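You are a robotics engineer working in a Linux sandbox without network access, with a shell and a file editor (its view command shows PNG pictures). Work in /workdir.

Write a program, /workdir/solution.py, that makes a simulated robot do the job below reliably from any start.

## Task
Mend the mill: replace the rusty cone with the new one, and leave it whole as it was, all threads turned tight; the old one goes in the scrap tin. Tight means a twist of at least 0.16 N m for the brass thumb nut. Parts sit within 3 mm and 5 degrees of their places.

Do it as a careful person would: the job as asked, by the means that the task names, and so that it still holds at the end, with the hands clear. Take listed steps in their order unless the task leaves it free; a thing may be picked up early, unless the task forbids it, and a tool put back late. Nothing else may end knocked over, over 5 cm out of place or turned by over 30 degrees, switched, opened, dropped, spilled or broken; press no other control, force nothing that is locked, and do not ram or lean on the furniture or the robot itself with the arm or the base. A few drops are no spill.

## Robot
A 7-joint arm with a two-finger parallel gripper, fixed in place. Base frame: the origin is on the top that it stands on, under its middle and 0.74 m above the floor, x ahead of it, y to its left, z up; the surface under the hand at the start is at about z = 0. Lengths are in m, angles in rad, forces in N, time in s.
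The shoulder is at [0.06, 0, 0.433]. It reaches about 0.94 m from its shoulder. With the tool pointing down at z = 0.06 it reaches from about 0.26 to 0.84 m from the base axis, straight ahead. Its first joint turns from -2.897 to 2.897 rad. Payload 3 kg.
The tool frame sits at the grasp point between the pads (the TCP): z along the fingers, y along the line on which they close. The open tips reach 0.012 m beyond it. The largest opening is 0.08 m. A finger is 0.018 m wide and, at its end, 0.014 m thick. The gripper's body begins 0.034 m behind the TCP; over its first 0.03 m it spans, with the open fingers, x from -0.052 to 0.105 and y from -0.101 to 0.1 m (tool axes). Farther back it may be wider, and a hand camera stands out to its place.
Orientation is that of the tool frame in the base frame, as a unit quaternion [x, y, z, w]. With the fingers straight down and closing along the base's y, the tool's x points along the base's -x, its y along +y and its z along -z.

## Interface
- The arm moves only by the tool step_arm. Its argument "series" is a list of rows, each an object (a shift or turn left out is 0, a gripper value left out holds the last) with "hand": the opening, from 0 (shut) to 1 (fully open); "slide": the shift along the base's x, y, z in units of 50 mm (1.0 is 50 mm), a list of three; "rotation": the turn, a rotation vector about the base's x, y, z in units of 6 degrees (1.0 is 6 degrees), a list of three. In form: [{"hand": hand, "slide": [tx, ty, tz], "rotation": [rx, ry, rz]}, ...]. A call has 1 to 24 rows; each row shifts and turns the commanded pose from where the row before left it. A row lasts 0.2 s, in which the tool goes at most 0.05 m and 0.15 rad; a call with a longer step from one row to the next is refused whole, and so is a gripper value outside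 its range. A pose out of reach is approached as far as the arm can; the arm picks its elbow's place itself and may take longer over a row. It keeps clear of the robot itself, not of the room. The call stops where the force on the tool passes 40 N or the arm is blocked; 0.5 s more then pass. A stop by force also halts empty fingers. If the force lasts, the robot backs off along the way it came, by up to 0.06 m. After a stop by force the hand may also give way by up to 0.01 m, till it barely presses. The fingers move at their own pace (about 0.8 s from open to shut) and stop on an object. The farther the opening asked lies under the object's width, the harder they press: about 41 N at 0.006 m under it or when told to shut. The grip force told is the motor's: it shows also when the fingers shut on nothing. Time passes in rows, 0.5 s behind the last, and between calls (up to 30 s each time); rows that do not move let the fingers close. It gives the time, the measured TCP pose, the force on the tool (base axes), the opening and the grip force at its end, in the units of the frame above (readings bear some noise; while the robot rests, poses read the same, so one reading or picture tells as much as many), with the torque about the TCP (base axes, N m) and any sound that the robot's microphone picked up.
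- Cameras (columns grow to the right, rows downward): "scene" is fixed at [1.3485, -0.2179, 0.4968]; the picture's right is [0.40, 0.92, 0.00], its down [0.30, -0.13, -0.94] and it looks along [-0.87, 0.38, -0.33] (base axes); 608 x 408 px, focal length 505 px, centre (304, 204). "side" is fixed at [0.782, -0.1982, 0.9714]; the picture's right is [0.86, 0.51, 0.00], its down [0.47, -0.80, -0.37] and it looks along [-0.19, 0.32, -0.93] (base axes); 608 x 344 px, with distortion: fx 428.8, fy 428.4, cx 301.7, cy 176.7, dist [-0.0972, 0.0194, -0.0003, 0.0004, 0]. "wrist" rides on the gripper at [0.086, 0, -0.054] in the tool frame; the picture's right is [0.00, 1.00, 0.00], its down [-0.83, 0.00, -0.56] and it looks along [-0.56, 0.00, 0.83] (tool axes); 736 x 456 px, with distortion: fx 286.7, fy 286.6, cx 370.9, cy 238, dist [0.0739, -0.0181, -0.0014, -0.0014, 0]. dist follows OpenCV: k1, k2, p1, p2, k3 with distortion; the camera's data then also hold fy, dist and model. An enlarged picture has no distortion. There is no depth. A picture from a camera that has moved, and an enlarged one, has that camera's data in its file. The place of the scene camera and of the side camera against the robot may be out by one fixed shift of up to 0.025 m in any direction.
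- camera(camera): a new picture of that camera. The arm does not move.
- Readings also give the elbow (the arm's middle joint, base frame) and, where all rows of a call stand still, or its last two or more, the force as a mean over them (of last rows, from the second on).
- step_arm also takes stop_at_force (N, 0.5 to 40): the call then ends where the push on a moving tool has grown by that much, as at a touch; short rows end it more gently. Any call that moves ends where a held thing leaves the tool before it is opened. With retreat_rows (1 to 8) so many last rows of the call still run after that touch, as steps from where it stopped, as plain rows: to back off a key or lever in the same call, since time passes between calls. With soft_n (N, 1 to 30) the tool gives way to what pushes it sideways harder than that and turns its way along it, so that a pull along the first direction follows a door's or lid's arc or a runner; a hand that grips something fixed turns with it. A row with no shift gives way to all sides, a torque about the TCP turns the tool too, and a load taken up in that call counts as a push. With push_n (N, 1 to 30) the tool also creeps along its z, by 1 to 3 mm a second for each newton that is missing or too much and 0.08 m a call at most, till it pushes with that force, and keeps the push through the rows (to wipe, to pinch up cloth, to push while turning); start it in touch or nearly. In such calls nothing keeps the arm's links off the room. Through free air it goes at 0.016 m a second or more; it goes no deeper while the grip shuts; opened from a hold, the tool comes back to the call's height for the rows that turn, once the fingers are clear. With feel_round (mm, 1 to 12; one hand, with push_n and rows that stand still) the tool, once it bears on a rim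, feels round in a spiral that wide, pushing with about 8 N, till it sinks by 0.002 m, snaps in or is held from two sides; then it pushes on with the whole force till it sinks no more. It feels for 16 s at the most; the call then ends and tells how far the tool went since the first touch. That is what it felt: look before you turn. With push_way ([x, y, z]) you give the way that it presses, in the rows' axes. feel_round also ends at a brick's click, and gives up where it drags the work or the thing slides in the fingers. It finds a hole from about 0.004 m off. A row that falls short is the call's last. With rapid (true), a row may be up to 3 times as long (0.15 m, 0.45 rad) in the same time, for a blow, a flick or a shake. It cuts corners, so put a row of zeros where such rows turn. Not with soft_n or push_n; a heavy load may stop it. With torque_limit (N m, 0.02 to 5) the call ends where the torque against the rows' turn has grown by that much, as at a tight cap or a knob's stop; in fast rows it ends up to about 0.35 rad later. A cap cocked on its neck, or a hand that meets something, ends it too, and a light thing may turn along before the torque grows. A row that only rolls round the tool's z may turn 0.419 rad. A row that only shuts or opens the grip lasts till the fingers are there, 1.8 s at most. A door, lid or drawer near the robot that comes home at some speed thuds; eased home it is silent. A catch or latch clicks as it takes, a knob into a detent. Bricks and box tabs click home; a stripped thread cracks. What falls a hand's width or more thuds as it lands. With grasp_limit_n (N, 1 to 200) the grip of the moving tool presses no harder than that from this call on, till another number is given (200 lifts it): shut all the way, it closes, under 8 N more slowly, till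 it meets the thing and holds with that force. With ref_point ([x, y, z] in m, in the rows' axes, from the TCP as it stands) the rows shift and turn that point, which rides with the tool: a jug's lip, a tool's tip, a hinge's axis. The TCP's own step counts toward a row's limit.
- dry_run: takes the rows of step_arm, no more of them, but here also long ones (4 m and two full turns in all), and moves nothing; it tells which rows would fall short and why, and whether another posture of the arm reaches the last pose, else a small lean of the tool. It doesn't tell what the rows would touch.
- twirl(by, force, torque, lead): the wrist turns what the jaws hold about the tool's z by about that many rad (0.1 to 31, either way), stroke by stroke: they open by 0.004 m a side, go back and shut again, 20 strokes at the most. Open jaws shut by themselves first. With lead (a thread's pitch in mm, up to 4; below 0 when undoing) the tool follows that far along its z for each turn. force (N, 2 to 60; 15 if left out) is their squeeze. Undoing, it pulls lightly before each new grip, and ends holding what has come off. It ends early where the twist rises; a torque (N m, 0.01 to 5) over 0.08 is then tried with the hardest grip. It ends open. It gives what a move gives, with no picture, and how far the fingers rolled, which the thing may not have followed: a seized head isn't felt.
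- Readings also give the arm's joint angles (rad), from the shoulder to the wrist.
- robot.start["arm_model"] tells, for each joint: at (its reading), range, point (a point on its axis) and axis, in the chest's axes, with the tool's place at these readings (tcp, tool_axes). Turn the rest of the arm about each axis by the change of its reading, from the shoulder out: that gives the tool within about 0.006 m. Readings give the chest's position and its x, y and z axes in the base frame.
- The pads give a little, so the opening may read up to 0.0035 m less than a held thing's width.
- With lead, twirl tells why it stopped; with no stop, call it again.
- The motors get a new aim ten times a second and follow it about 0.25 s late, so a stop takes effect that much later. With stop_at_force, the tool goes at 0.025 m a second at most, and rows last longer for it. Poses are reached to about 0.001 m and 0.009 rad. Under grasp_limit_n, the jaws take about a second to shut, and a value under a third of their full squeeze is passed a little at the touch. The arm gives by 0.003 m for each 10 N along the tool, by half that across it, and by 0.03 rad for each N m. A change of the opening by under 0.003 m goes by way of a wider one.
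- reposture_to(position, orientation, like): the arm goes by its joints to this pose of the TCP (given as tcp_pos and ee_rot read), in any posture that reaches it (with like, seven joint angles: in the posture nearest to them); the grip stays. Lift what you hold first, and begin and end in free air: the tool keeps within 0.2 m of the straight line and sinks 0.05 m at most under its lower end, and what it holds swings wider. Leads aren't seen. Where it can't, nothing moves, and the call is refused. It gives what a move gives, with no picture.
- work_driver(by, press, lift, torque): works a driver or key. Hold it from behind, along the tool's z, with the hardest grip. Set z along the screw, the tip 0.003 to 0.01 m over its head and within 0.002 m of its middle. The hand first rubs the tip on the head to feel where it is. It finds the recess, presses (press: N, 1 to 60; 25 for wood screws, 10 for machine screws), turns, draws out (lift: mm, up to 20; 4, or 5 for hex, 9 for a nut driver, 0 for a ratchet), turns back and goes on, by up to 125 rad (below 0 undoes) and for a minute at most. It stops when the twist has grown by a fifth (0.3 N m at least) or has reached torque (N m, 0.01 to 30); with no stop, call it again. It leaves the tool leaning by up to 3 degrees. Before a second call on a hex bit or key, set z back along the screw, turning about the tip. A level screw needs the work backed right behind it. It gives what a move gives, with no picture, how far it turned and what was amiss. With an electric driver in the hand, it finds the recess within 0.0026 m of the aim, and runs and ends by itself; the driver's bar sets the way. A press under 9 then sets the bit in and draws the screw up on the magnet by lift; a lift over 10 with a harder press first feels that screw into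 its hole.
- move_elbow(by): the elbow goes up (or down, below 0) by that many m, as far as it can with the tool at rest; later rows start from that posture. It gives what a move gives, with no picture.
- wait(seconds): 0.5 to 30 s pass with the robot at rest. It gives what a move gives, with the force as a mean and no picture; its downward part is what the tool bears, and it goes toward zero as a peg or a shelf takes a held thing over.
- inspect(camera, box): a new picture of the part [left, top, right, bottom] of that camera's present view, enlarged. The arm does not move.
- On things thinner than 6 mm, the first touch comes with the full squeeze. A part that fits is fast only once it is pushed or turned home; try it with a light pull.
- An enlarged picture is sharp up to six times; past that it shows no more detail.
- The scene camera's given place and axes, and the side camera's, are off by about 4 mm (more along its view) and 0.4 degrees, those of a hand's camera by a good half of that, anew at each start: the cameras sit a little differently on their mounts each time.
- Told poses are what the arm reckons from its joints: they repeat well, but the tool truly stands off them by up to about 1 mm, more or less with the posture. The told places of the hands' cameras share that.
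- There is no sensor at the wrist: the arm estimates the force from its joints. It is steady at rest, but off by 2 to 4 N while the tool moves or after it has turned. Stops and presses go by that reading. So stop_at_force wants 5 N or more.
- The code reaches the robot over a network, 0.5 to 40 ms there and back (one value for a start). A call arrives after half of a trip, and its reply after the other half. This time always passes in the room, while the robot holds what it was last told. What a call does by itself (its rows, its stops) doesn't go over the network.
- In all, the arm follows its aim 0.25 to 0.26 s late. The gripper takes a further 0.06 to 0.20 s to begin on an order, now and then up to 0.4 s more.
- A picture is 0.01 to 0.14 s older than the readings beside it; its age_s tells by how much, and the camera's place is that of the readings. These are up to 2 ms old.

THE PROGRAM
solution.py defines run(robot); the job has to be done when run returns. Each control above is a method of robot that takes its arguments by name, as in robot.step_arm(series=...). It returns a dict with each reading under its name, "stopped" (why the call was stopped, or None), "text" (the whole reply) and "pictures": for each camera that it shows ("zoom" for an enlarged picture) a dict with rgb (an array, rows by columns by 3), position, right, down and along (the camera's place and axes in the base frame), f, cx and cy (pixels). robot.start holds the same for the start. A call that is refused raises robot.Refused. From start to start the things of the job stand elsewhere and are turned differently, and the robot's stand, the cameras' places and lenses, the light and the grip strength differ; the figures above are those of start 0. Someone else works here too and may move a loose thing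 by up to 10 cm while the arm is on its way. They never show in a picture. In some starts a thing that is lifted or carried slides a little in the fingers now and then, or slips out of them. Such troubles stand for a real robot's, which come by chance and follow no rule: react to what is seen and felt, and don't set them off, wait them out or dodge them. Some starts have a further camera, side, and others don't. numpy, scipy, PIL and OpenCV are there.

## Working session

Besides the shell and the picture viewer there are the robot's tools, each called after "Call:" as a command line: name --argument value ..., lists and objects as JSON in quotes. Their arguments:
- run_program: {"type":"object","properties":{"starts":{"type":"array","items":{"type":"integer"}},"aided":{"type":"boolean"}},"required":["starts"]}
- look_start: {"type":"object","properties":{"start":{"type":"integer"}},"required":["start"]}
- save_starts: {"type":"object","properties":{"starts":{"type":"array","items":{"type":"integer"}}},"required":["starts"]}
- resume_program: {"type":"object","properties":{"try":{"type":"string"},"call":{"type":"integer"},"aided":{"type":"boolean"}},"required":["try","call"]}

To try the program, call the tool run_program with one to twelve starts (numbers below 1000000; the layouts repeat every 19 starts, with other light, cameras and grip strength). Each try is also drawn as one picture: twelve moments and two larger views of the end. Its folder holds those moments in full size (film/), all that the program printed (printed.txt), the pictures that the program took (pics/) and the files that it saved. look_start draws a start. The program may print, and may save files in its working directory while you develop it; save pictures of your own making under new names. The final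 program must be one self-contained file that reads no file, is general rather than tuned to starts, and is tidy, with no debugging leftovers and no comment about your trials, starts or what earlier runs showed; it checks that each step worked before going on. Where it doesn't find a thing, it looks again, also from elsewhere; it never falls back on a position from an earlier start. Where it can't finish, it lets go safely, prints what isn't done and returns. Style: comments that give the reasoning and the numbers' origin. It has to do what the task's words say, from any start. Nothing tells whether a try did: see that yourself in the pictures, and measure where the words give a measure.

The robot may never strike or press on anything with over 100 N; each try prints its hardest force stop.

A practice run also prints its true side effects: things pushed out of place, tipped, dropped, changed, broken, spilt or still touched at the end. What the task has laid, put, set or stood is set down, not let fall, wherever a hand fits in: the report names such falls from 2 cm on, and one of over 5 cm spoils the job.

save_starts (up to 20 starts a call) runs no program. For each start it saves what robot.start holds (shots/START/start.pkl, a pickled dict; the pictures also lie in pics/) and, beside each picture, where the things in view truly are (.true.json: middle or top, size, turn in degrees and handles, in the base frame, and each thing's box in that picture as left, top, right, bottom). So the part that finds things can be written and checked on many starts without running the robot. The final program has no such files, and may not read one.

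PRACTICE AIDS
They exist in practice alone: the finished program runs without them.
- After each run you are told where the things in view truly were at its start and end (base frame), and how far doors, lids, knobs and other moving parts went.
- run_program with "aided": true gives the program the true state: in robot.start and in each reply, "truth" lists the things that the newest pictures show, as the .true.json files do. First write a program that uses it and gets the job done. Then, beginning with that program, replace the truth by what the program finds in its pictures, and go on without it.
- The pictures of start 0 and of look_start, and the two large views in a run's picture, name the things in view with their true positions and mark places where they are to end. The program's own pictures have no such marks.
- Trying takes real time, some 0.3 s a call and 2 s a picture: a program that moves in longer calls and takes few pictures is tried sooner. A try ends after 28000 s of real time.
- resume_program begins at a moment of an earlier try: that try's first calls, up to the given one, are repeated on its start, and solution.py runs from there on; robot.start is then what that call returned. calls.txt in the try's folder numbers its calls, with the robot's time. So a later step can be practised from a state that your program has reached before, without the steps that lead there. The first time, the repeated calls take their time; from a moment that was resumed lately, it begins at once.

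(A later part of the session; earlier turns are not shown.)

```bash
cd /workdir && cat src/c_picture.py src/d_fit.py src/e_parts.py
```

```text
# ---------------------------------------------------------------------------------------------
# Pictures
# ---------------------------------------------------------------------------------------------

class Picture:
    """A picture with its camera's data."""

    def __init__(self, data):
        self.rgb = np.asarray(data["rgb"])[:, :, :3].astype(np.float32)
        self.position = np.array(data["position"], float)
        self.axes = np.array([data["right"], data["down"], data["along"]], float).T
        self.focal = np.array([data["f"], data.get("fy", data["f"])], float)
        self.centre = np.array([data["cx"], data["cy"]], float)
        self.dist = np.array(data.get("dist", np.zeros(5)), float)
        self.size = np.array(self.rgb.shape[1::-1])
        self.told, self.blurs = (self.position, self.axes), {0: self.rgb}

    def correct(self, error):
        """Put the camera off its told pose by a shift and a turn in its own axes."""
        position, axes = self.told
        self.position, self.axes = position + axes @ error[:3], axes @ turn(error[3:])
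        return self

    def blurred(self, width):
        if width not in self.blurs:
            self.blurs[width] = cv2.GaussianBlur(self.rgb, (0, 0), width)
        return self.blurs[width]

    def pixel(self, points):
        """Where points of the room show; far outside the picture for those the lens can't see."""
        local = (np.asarray(points, float) - self.position) @ self.axes
        depth = np.maximum(local[..., 2], 1e-6)
        x, y = np.clip(local[..., 0] / depth, -9, 9), np.clip(local[..., 1] / depth, -9, 9)
        k1, k2, p1, p2, k3 = self.dist
        r2 = x * x + y * y
        k = 1 + r2 * (k1 + r2 * (k2 + r2 * k3))
        bent = np.stack([x * k + 2 * p1 * x * y + p2 * (r2 + 2 * x * x),
                         y * k + 2 * p2 * x * y + p1 * (r2 + 2 * y * y)], -1)
        return np.where((r2 < 2.5)[..., None], bent * self.focal + self.centre, -1e4)

    def sample(self, points, blur=0):
        """Colours at points of the room (rows x columns x 3); NaN where the picture doesn't show them."""
        pixel = self.pixel(points).astype(np.float32)
        return cv2.remap(self.blurred(blur), pixel[..., 0], pixel[..., 1], cv2.INTER_LINEAR, borderValue=(np.nan,) * 3)

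    def blank(self, points):
        """Forget the part of the picture that the convex body spanned by `points` hides."""
        pixel = self.pixel(points)
        pixel = pixel[pixel[:, 0] > -1e4]
        if len(pixel) > 2:
            cv2.fillConvexPoly(self.rgb, cv2.convexHull(np.round(pixel).astype(np.int32)), (np.nan,) * 3)
        self.blurs = {0: self.rgb}


def ring(centre, radius, count=24):
    angle = np.arange(count) * 2 * np.pi / count
    return np.asarray(centre) + radius * np.stack([np.cos(angle), np.sin(angle), 0 * angle], -1)


def grid(centre, reach, step, z=0.0):
    """Level square of points round `centre`; the first index runs along x."""
    line = np.arange(-round(reach / step), round(reach / step) + 1) * step
    return np.stack(np.broadcast_arrays(centre[0] + line[:, None], centre[1] + line, z), -1)


# ---------------------------------------------------------------------------------------------
# Fitting a part's edges to a picture
# ---------------------------------------------------------------------------------------------

# What tells an edge's inside from its outside, as weights of red, green and blue. ANY takes each change.
BLUE, BRASS, STEEL, DARK, ANY = (-0.7, 0, 0.7), (0.7, 0, -0.7), (-0.9, 0, 0.4), (-0.58,) * 3, (0, 0, 0)


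class Edges:
    """Points along edges of a part, in its own frame (origin under its middle, z along its axis)."""

    def __init__(self, points, outward, cue, side):
        self.points, self.outward, self.cue, self.side = points, outward, cue, side

    @classmethod
    def circle(cls, z, radius, cue, side=0, count=48):
        """`side` 1 is an edge that shows where the wall faces the camera, -1 where it faces away."""
        outward = ring(np.zeros(3), 1.0, count)
        return cls(outward * radius + UP * z, outward, np.tile(cue, (count, 1)), np.full(count, side))

    @classmethod
    def line(cls, start, end, cue, side=0, count=10):
        """The part's inside lies to the left of the way from start to end."""
        outward = np.cross(np.subtract(end, start), UP)
        outward = np.tile(outward / np.linalg.norm(outward), (count, 1))
        return cls(np.linspace(start, end, count), outward, np.tile(cue, (count, 1)), np.full(count, side))

    def fields(self):
        return self.points, self.outward, self.cue, self.side

    def __add__(self, other):
        return Edges(*map(np.concatenate, zip(self.fields(), other.fields())))

    def __getitem__(self, chosen):
        return Edges(*(field[chosen] for field in self.fields()))

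    def seen(self, picture, foot, axes):
        """Those that show in the picture with the part at that pose, and their outward normals in it."""
        points, outward = foot + self.points @ axes.T, self.outward @ axes.T
        pixel = picture.pixel(points)
        along = picture.pixel(points + 1e-4 * np.cross(axes[:, 2], outward)) - pixel
        normal = along[:, ::-1] * [1, -1] / (np.linalg.norm(along, axis=1)[:, None] + 1e-9)
        normal *= np.sign(np.sum(normal * (picture.pixel(points + 1e-4 * outward) - pixel), 1))[:, None]
        shown = np.isfinite(picture.sample(points[None])[0, :, 0])
        shown &= self.side * np.sum(outward * (picture.position - points), 1) >= 0
        return self[shown], normal[shown]


def contrast(rgb, pixel, normal, cue):
    """Change of colour across an edge at these pixels, in grey levels over 3 px."""
    def colour(where):
        where = where.astype(np.float32)
        return cv2.remap(rgb, where[..., 0], where[..., 1], cv2.INTER_LINEAR, borderValue=(np.nan,) * 3)
    step = np.nan_to_num(colour(pixel - 1.5 * normal) - colour(pixel + 1.5 * normal))
    return np.where(cue.any(-1), np.sum(step * cue, -1), np.linalg.norm(step, axis=-1))


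def trace(picture, points, normal, cue, reach):
    """The pixel of the strongest edge within `reach` px across each point, and whether it is a real one."""
    offsets = np.arange(-reach, reach + 0.1, 0.5)
    pixel = picture.pixel(points)
    profile = contrast(picture.blurred(1.0), pixel + offsets[:, None, None] * normal, normal, cue)
    best = np.clip(profile.argmax(0), 1, len(offsets) - 2)
    before, peak, after = (profile[best + shift, np.arange(len(points))] for shift in (-1, 0, 1))
    real = (peak > 7) & (peak >= before) & (peak >= after)      # grain stays under 7 grey levels
    between = 0.25 * (after - before) / np.maximum(2 * peak - before - after, 1e-6)
    return pixel + (offsets[best] + np.clip(between, -0.5, 0.5))[:, None] * normal, real


def fit(picture, edges, pose, spans):
    """Fit pose(x) = (foot, axes) to the picture: x is searched over +-spans, then refined.

    Gives x and the share of the edge points that lie on an edge of the picture.
    """
    x = np.zeros(len(spans))
    shown, normal = edges.seen(picture, *pose(x))
    if len(normal) < 12:
        return x, 0.0

    def pixel(x):
        foot, axes = pose(x)
        return picture.pixel(foot + shown.points @ axes.T)

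    # Over a few millimetres each pixel moves in step with x, so one slope serves the whole search.
    # Its steps move the edges by 3 px, the width over which `contrast` responds.
    slope = np.array([(pixel(move) - pixel(-move)) / 2e-4 for move in 1e-4 * np.eye(len(x))])
    steps = 3 / (np.percentile(np.abs(np.sum(slope * normal, 2)), 90, axis=1) + 1e-9)
    counts = np.minimum(np.round(spans / steps), 40).astype(int)
    trials = (np.indices(2 * counts + 1).reshape(len(x), -1).T - counts) * spans / np.maximum(counts, 1)
    start, scores = pixel(x), []
    for batch in np.array_split(trials, len(trials) // 4000 + 1):
        across = contrast(picture.blurred(1.6), start + np.tensordot(batch, slope, 1), normal, shown.cue)
        scores.append(np.clip(across, -10, 25).mean(1))
    x = trials[np.concatenate(scores).argmax()]

    for reach in (5, 3, 2.5):
        foot, axes = pose(x)
        shown, normal = edges.seen(picture, foot, axes)
        if len(normal) < 12:
            return x, 0.0
        found, real = trace(picture, foot + shown.points @ axes.T, normal, shown.cue, reach)

        def misses(x):
            return np.where(real, np.sum((pixel(x) - found) * normal, 1), 0)

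        x = least_squares(lambda y: np.r_[misses(y), 0.1 * (y - x) / steps], x, loss="cauchy", x_scale=steps).x
    return x, np.mean(real & (np.abs(misses(x)) < 2))


def sightings(pictures, edges, centre, reach, yaws=(0.0,), step=0.002, z=0.0, cap=50):
    """How well a level part fits at each place round `centre`: gives the places, their scores and yaws.

    The score is the mean contrast of its edges, in all pictures that show most of them, as a share of `cap`.
    """
    border = int(np.ceil(np.abs(edges.points[:, :2]).max() * 1.5 / step)) + 2
    places = grid(centre, reach, step, z)
    size = len(places)
    total, views = np.zeros((len(yaws), size, size), np.float32), np.zeros((len(yaws), size, size), np.float32)
    for picture in pictures:
        # Seen from straight above at an edge's own height, moving the part only shifts that edge.
        layers = {height: picture.sample(grid(centre, (size // 2 + border) * step, step, z + height), 0.7)
                  for height in set(edges.points[:, 2])}
        toward = (picture.position - places).astype(np.float32)
        for index, yaw in enumerate(yaws):
            axes, score, count = turn(UP * yaw), 0, 0
            for point, outward, cue, side in zip(edges.points @ axes.T, edges.outward @ axes.T, edges.cue, edges.side):
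                (i, j), (k, m) = np.round(point[:2] / step + [-outward[:2], outward[:2]]).astype(int) + border
                layer = layers[min(layers, key=lambda height: abs(height - point[2]))]
                change = layer[i:i + size, j:j + size] - layer[k:k + size, m:m + size]
                change = change @ cue.astype(np.float32) if cue.any() else np.linalg.norm(change, axis=-1)
                shown = np.isfinite(change)
                if side:
                    shown &= side * (toward @ outward.astype(np.float32)) > 0
                score, count = score + np.where(shown, np.clip(change / cap, -0.5, 1), 0), count + shown
            enough = count >= 0.6 * np.sum(1 - np.abs(edges.side) / 2)
            total[index] += np.where(enough, score / np.maximum(count, 1), 0)
            views[index] += enough
    scores = total / (views + 0.1)
    return places, scores.max(0), np.asarray(yaws)[scores.argmax(0)]


def peaks(places, scores, yaws, least, count=4):
    """The best separate sightings, as (place, yaw), best first."""
    tops = np.argwhere((scores == ndimage.maximum_filter(scores, 9)) & (scores > least))
    return [(places[i, j], yaws[i, j]) for i, j in sorted(tops, key=lambda top: -scores[tuple(top)])[:count]]


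# ---------------------------------------------------------------------------------------------
# The mill's parts. Sizes and heights (m) were measured on the mill; they are the make's, not a place's.
# ---------------------------------------------------------------------------------------------

SPINDLE_TOP = 0.185
NUT_REST = 0.182        # the foot of the loose nut, where it rests on the thread's start
PITCH = 0.00125         # the spindle's thread is an M8
MILL = ((0.106, 0.012), (0.086, 0.082), (0.005, SPINDLE_TOP))      # radius and top of its plate, box and spindle


def wall(radius, low, high, cue, count=48):
    """A cylinder's outline: the near half of its lower edge and the far half of its upper edge."""
    return Edges.circle(low, radius, cue, 1, count) + Edges.circle(high, radius, cue, -1, count)


def frame(half_x, half_y, z, cue, side=0, share=0.7, count=6):
    """A rectangle's sides, without the corners."""
    corners = np.array([[1, -1, 1], [1, 1, 1], [-1, 1, 1], [-1, -1, 1]]) * [half_x, half_y, z]
    sides = [Edges.line(a + (b - a) * (1 - share) / 2, b - (b - a) * (1 - share) / 2, cue, side, count)
             for a, b in zip(corners, np.roll(corners, -1, 0))]
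    return sum(sides[1:], sides[0])


def bar(start, end, half, low, high, cue):
    """The outline of a flat bar along x."""
    sides = [Edges.line((a, y, z), (b, y, z), cue, side, 12)
             for a, b, y in ((start, end, -half), (end, start, half)) for z, side in ((low, 1), (high, -1))]
    return sum(sides[1:], sides[0])


NUT_TOP = Edges.circle(0.0153, 0.01455, BRASS, -1) + Edges.circle(0.016, 0.00415, DARK, 0, 24)
NUT_EDGES = NUT_TOP + Edges.circle(0.006, 0.01455, BRASS, 1)
CRANK_ARM = bar(0.021, 0.05, 0.0065, 0.0005, 0.0045, DARK)
CRANK_HUB = wall(0.015, 0.001, 0.0148, DARK)
LID_EDGES = wall(0.046, 0.007, 0.008, BLUE, 72)
HOPPER_EDGES = (wall(0.044, 0.032, 0.047, BRASS, 72) + Edges.circle(0.047, 0.0423, ANY, 1, 72)
                + Edges.circle(0.034, 0.0423, ANY, -1, 72) + Edges.circle(0.007, 0.015, ANY, -1, 24))
CONE_BORE = Edges.circle(0.09, 0.0042, DARK, 0, 32)
CONE_SQUARE = frame(0.0058, 0.0058, 0.09, ANY, count=8)
CONE_EDGES = CONE_BORE + Edges.circle(0.0738, 0.0092, ANY, 1, 24) + Edges.circle(0.0, 0.0177, ANY, 1)
TIN_OUTLINE = frame(0.063, 0.053, 0.004, BLUE, 1) + frame(0.064, 0.054, 0.029, BLUE, -1)
TIN_EDGES = frame(0.064, 0.054, 0.029, STEEL, count=8)


class Part:
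    """A part, where it is now, and how it is held.

    seat: height of its foot in the mill.  grip: the TCP in its own frame.  width: the opening read there.
    opening: of the fingers round it.  solids: upright cylinders (x, radius, height) that contain it.
    turns: how many of its yaws look alike (0 if it is round).  lean: of the hand that holds it.
    """

    def __init__(self, name, seat, grip, width, opening, solids, edges, turns=0, lean=0.0):
        self.name, self.seat, self.grip, self.width, self.opening = name, seat, np.array(grip), width, opening
        self.solids, self.edges, self.turns, self.lean = solids, edges, turns, lean
        self.foot, self.yaw, self.twist = None, 0.0, 0.0

    def cylinders(self, foot=None, yaw=None):
        """Its solids as (x, y, radius, top), where it is or at another pose."""
        foot, yaw = (self.foot, self.yaw) if foot is None else (foot, yaw)
        return [(*(foot + x * heading(yaw))[:2], radius, foot[2] + height) for x, radius, height in self.solids]

    def outline(self, foot, yaw):
        return np.vstack([ring((x, y, z), radius, 12) for x, y, radius, top in self.cylinders(foot, yaw)
                          for z in (foot[2], top)])


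class Hold:
    """How a part sits in the hand: with the hand at `lean` it is level, and turned by `twist` against the hand."""

    def __init__(self, part, lean, twist=0.0):
        self.part, self.grip, self.lean, self.twist = part, part.grip.copy(), lean, twist

    def tcp(self, foot, yaw):
        return foot + turn(UP * yaw) @ self.grip

    def foot(self, tcp, yaw):
        return tcp - turn(UP * yaw) @ self.grip


def make_parts():
    # The finger tips reach 0.012 m past the TCP: each grip keeps them 1.5 mm or more off what lies below.
    # The hopper is wider than the hand opens. Its rim is pinched, with a lean that keeps the palm off the spindle.
    cone = dict(seat=0.083, grip=(0, 0, 0.088), width=0.013, opening=0.03, solids=[(0, 0.018, 0.09)],
                edges=CONE_EDGES, turns=4)
    return (Part("nut", 0.174, (0, 0, 0.014), 0.029, 0.045, [(0, 0.015, 0.016)], NUT_EDGES),
            Part("crank", 0.157, (0, 0, 0.014), 0.029, 0.045, [(0, 0.015, 0.016), (0.035, 0.01, 0.005), (0.07, 0.012, 0.04)],
                 CRANK_HUB + CRANK_ARM, turns=1),
            Part("lid", 0.134, (0, 0, 0.023), 0.029, 0.048, [(0, 0.046, 0.009), (0, 0.016, 0.023)], LID_EDGES),
            Part("hopper", 0.093, (0.0018, -0.0425, 0.0475), 0.004, 0.016, [(0, 0.044, 0.047)], HOPPER_EDGES, lean=deg(45)),
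            Part("rusty cone", **cone),
            Part("new cone", **cone),
            Part("tin", 0.0, (0, 0, 0), 0.0, 0.0, [(-0.012, 0.075, 0.03), (0.012, 0.075, 0.03)], TIN_EDGES, turns=2))
```

```bash
cd /workdir && cat src/f_eyes.py src/g_table.py
```

```text
# ---------------------------------------------------------------------------------------------
# The wrist camera
# ---------------------------------------------------------------------------------------------

def level(foot, yaw):
    """Pose of a level part, shifted by x[0], x[1] and turned by x[2] if that is given."""
    return lambda x: (foot + [x[0], x[1], 0], turn(UP * (yaw + sum(x[2:]))))


class Eyes:
    """Pictures of the wrist camera, corrected for the way it truly sits on its mount."""

    def __init__(self, robot, arm):
        self.robot, self.arm = robot, arm
        self.error = np.zeros(6)        # shift and turn of the camera, in its own axes
        self.lens = Picture(robot.camera(camera="wrist")["pictures"]["wrist"])
        self.offset = self.lens.axes.T @ (self.lens.position - arm.p)
        self.mount = arm.R.T @ self.lens.axes

    def develop(self, data):
        """The picture with its camera's place corrected, and without the fingers."""
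        arm, picture = self.arm, Picture(data)
        # The camera's told place and the TCP's disagree by up to 1 mm. What counts is where things are to the TCP.
        picture.told = arm.p + picture.axes @ self.offset, picture.axes
        picture.correct(self.error)
        for side in (-1, 1):
            # Pad and finger tip, then the finger's upper part, which stands 0.012 m farther out.
            for layers in (((0.012, 0.0, 0.014), (-0.009, 0.0, 0.015)), ((-0.009, 0.002, 0.016), (-0.04, 0.006, 0.03))):
                corners = [(x, side * (arm.gap / 2 + y), z) for z, *span in layers for y in span for x in (-0.01, 0.01)]
                picture.blank(arm.p + np.array(corners) @ arm.R.T)
        return picture

    def look(self):
        return self.develop(self.robot.camera(camera="wrist")["pictures"]["wrist"])

    def zoom(self, points, margin, finest=4500):
        """An enlarged picture of the points and `margin` metres round them."""
        lens = self.lens
        lens.axes = self.arm.R @ self.mount
        lens.position = self.arm.p + lens.axes @ self.offset
        pixel = np.clip(lens.pixel(points), 0, lens.size)
        scale = lens.focal[0] / np.linalg.norm(np.mean(points, 0) - lens.position)
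        # Up to five times and `finest` px/m: more only stretches the edges that the fits look for.
        part = np.max((np.ptp(pixel, axis=0) + 2 * margin * scale) / lens.size)
        half = lens.size / 2 * np.clip(part, max(0.2, scale / finest), 1)
        middle = np.clip((pixel.min(0) + pixel.max(0)) / 2, half, lens.size - half)
        box = [int(round(side)) for side in np.r_[middle - half, middle + half]]
        return self.develop(self.robot.inspect(camera="wrist", box=box)["pictures"]["zoom"])

    def calibrate(self, views, nut, lid):
        """Find the camera's error and the mill's axis from views of the nut and the lid.

        As the hand turns about the mill, a camera error turns with it and the mill does not.
        """
        found = []
        for picture in views:
            shift, share = fit(picture, LID_EDGES, lambda x: (lid + x, np.eye(3)), [0.008, 0.008, 0.0])
            nudge, nut_share = fit(picture, NUT_TOP, level(nut + shift, 0), [0.003, 0.003])
            for index, edges, foot, good in ((0, LID_EDGES, lid + shift, share > 0.45),
                                             (1, NUT_TOP, nut + shift + at(nudge, 0), nut_share > 0.45)):
                if good:
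                    shown, normal = edges.seen(picture, foot, np.eye(3))
                    pixel, real = trace(picture, foot + shown.points, normal, shown.cue, 3)
                    found.append((picture, index, shown.points[real], normal[real], pixel[real]))
        if min(sum(index == kind for _, index, *_ in found) for kind in (0, 1)) < len(views) - 1:
            return None

        def misses(x):
            feet = lid + at(x[6:8], 0), nut + at(x[8:10], 0)
            return np.concatenate([np.sum((picture.correct(x[:6]).pixel(feet[index] + points) - pixel) * normal, 1)
                                   for picture, index, points, normal, pixel in found])

        # The mount is out by some 3 mm and 0.25 degrees; the mill's place is left free.
        spread, x, weights = np.array([0.003] * 3 + [deg(0.25)] * 3 + [0.05] * 4), np.zeros(10), 1.0
        for _ in range(4):
            x = least_squares(lambda y: np.r_[0.4 * weights * misses(y), y / spread], x, x_scale=1e-3).x
            weights = 1 / np.sqrt(1 + misses(x) ** 2)
        if np.median(np.abs(misses(x))) > 1.0:
            return None
        self.error = x[:6]
        return nut[:2] + x[8:10]

    def check(self, part, foot, yaw, span=0.008):
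        """Enlarge a level part near that pose; gives its foot, its yaw and the share of its edges found."""
        picture = self.zoom(part.outline(foot, yaw) if part.turns != 4 else ring(foot + UP * 0.09, 0.009), span + 0.004)
        if part.turns == 4:
            # The round bore gives the place. Only then is the square's turn searched.
            x, share = fit(picture, CONE_BORE, level(foot, 0), [span, span])
            foot = foot + at(x, 0)
            return foot, best_yaw([picture], CONE_SQUARE, foot, np.pi / 2), share
        x, share = fit(picture, part.edges, level(foot, yaw), [span, span] + [0.12] * bool(part.turns))
        return foot + at(x, 0), yaw + sum(x[2:]), share

    def height(self, part, foot, yaw, span):
        """How far the part stands above that pose on the spindle, and the share of its edges found."""
        picture = self.zoom(part.outline(foot, yaw)[-24:], span + 0.004)
        x, share = fit(picture, part.edges, lambda x: (foot + UP * x[0], turn(UP * yaw)), [span])
        return x[0], share


def best_yaw(pictures, edges, foot, period=2 * np.pi):
    """The turn about its foot at which a part's edges fit the pictures best."""
    yaws, scores = np.arange(0, period, deg(1)), []
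    for yaw in yaws:
        axes, score = turn(UP * yaw), 0.0
        for picture in pictures:
            shown, normal = edges.seen(picture, foot, axes)
            if len(normal):
                across = contrast(picture.blurred(1.6), picture.pixel(foot + shown.points @ axes.T)[None], normal, shown.cue)
                score += np.sum(np.clip(across, -10, 40))
        scores.append(score)
    return yaws[ndimage.gaussian_filter1d(scores, 1.5, mode="wrap").argmax()]


# ---------------------------------------------------------------------------------------------
# The table: where it is bare, and where the hand has room
# ---------------------------------------------------------------------------------------------

TALL = 0.28         # what isn't table or a known part counts as being as tall as the leaflet

# The hand as balls (x, y, z, radius) in the tool frame: palm, box, camera with its bracket, wrist.
HAND = np.array([(0, y, z, 0.022) for y in np.linspace(-0.08, 0.08, 7) for z in (-0.055, -0.09)]
                + [(-0.04, 0, -0.066, 0.022), (0.094, 0, -0.071, 0.022), (0.06, 0, -0.1, 0.02),
                   (0, 0, -0.17, 0.09), (0, 0, -0.26, 0.09)])


def tint(rgb):
    """Red against blue and against green. The terms in green undo the camera's paling of bright things."""
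    log, green = np.log(rgb + 8), rgb[..., 1] - 200
    return np.stack([log[..., 0] - log[..., 2] + 0.0027 * green, log[..., 0] - log[..., 1] + 0.001 * green], -1)


class Table:
    STEP, REACH = 0.005, 0.55

    def __init__(self, mill, pictures):
        """Map the bare wood round the mill from pictures in which the mill itself is blanked."""
        self.mill, self.cells = mill, grid(mill, self.REACH, self.STEP)
        self.distance = np.linalg.norm(self.cells - mill, axis=-1)
        wood, red, seen = 0, 0, 0
        for picture in pictures:
            rgb = picture.sample(self.cells, 1.0)
            shown = np.isfinite(rgb[..., 0])
            # Most of what lies round the mill is table. Paper and tin are colder than it, the floor is redder.
            off = tint(rgb) - np.median(tint(rgb[shown & (self.distance < 0.22)]), axis=0)
            # In a patch of sun red is clipped, and only green against blue tells.
            sunlit = (rgb[..., 0] > 250) & (np.abs(off[..., 0] - off[..., 1]) < 0.03)
            wood = wood + (np.all((off > [-0.07, -0.04]) & (off < [0.11, 0.055]), -1) | sunlit)
            red, seen = red + np.all(off > [-0.07, 0.055], -1), seen + shown
        most = np.maximum(0.6 * seen, 1)
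        # Close the specks of grain and glare, then drop the scraps that the leaflet's print leaves.
        self.bare = self.closed((wood >= most) | (self.distance < 0.112), 0.005) & (self.distance < self.REACH - 0.01)
        labels = ndimage.label(self.shrunk(self.bare, 0.02))[0]
        self.bare &= self.grown(labels == labels[len(labels) // 2, len(labels) // 2], 0.025)
        self.floor = self.grown(self.shrunk(self.closed(red >= most, 0.025) & (self.distance < 0.5), 0.08), 0.08)
        self.top = self.closed(self.bare, 0.075)      # with the things that stand on it
        self.update([])

    def grown(self, mask, by):
        return ndimage.distance_transform_edt(~mask) * self.STEP <= by + 1e-9

    def shrunk(self, mask, by):
        return ~self.grown(~mask, by)

    def closed(self, mask, by):
        return self.shrunk(self.grown(mask, by), by)

    def signed(self, mask):
        return (ndimage.distance_transform_edt(mask) - ndimage.distance_transform_edt(~mask)) * self.STEP

    def update(self, parts):
        """These parts are known by name from now on, so they are taken out of the map."""
        for x, y, radius, _ in [solid for part in parts for solid in part.cylinders()]:
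            self.bare |= (np.linalg.norm(self.cells - [x, y, 0], axis=-1) < radius + 0.02) & self.top
        self.room = self.signed(self.bare)
        self.air = self.signed(self.closed(self.bare | self.floor, 0.025))      # knots and shadows are flat

    def block(self, place):
        """Something unknown is in the way here."""
        self.bare &= np.linalg.norm(self.cells - at(place, 0), axis=-1) > 0.04
        self.update([])

    def lookup(self, field, points):
        index = np.round((np.asarray(points)[..., :2] - self.cells[0, 0, :2]) / self.STEP).astype(int)
        index = np.clip(index, 0, len(field) - 1)
        return field[index[..., 0], index[..., 1]]

    def clearance(self, tcps, yaw, lean, opening, solids):
        """Least distance of the hand from the solids and from all that isn't table, for each place of the TCP."""
        fingers = [(0, side * (opening / 2 + y), z, 0.011) for side in (-1, 1) for y, z in ((0.005, 0.002), (0.016, -0.022))]
        balls = np.vstack([HAND, fingers])
        centres, radius = np.asarray(tcps)[..., None, :] + balls[:, :3] @ hand_axes(yaw, lean).T, balls[:, 3]
        gaps = np.hypot(np.maximum(self.lookup(self.air, centres), 0), np.maximum(centres[..., 2] - TALL, 0))
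        gaps = np.where(gaps > 0, gaps, self.lookup(self.air, centres))
        for x, y, width, top in solids:
            beside, above = np.linalg.norm(centres[..., :2] - [x, y], axis=-1) - width, centres[..., 2] - top
            outside = np.hypot(np.maximum(beside, 0), np.maximum(above, 0))
            gaps = np.minimum(gaps, outside + np.minimum(np.maximum(beside, above), 0))
        return (gaps - radius).min(-1)

    def standing_room(self, part, feet, yaw, solids):
        """Least distance of the part, standing at each of these places, from the wood's end and the solids."""
        gaps = []
        for along, radius, _ in part.solids:
            centres = feet + along * heading(yaw)
            gaps.append(self.lookup(self.room, centres) - radius)
            gaps += [np.linalg.norm(centres[..., :2] - [x, y], axis=-1) - width - radius for x, y, width, _ in solids]
        return np.min(gaps, 0)
```

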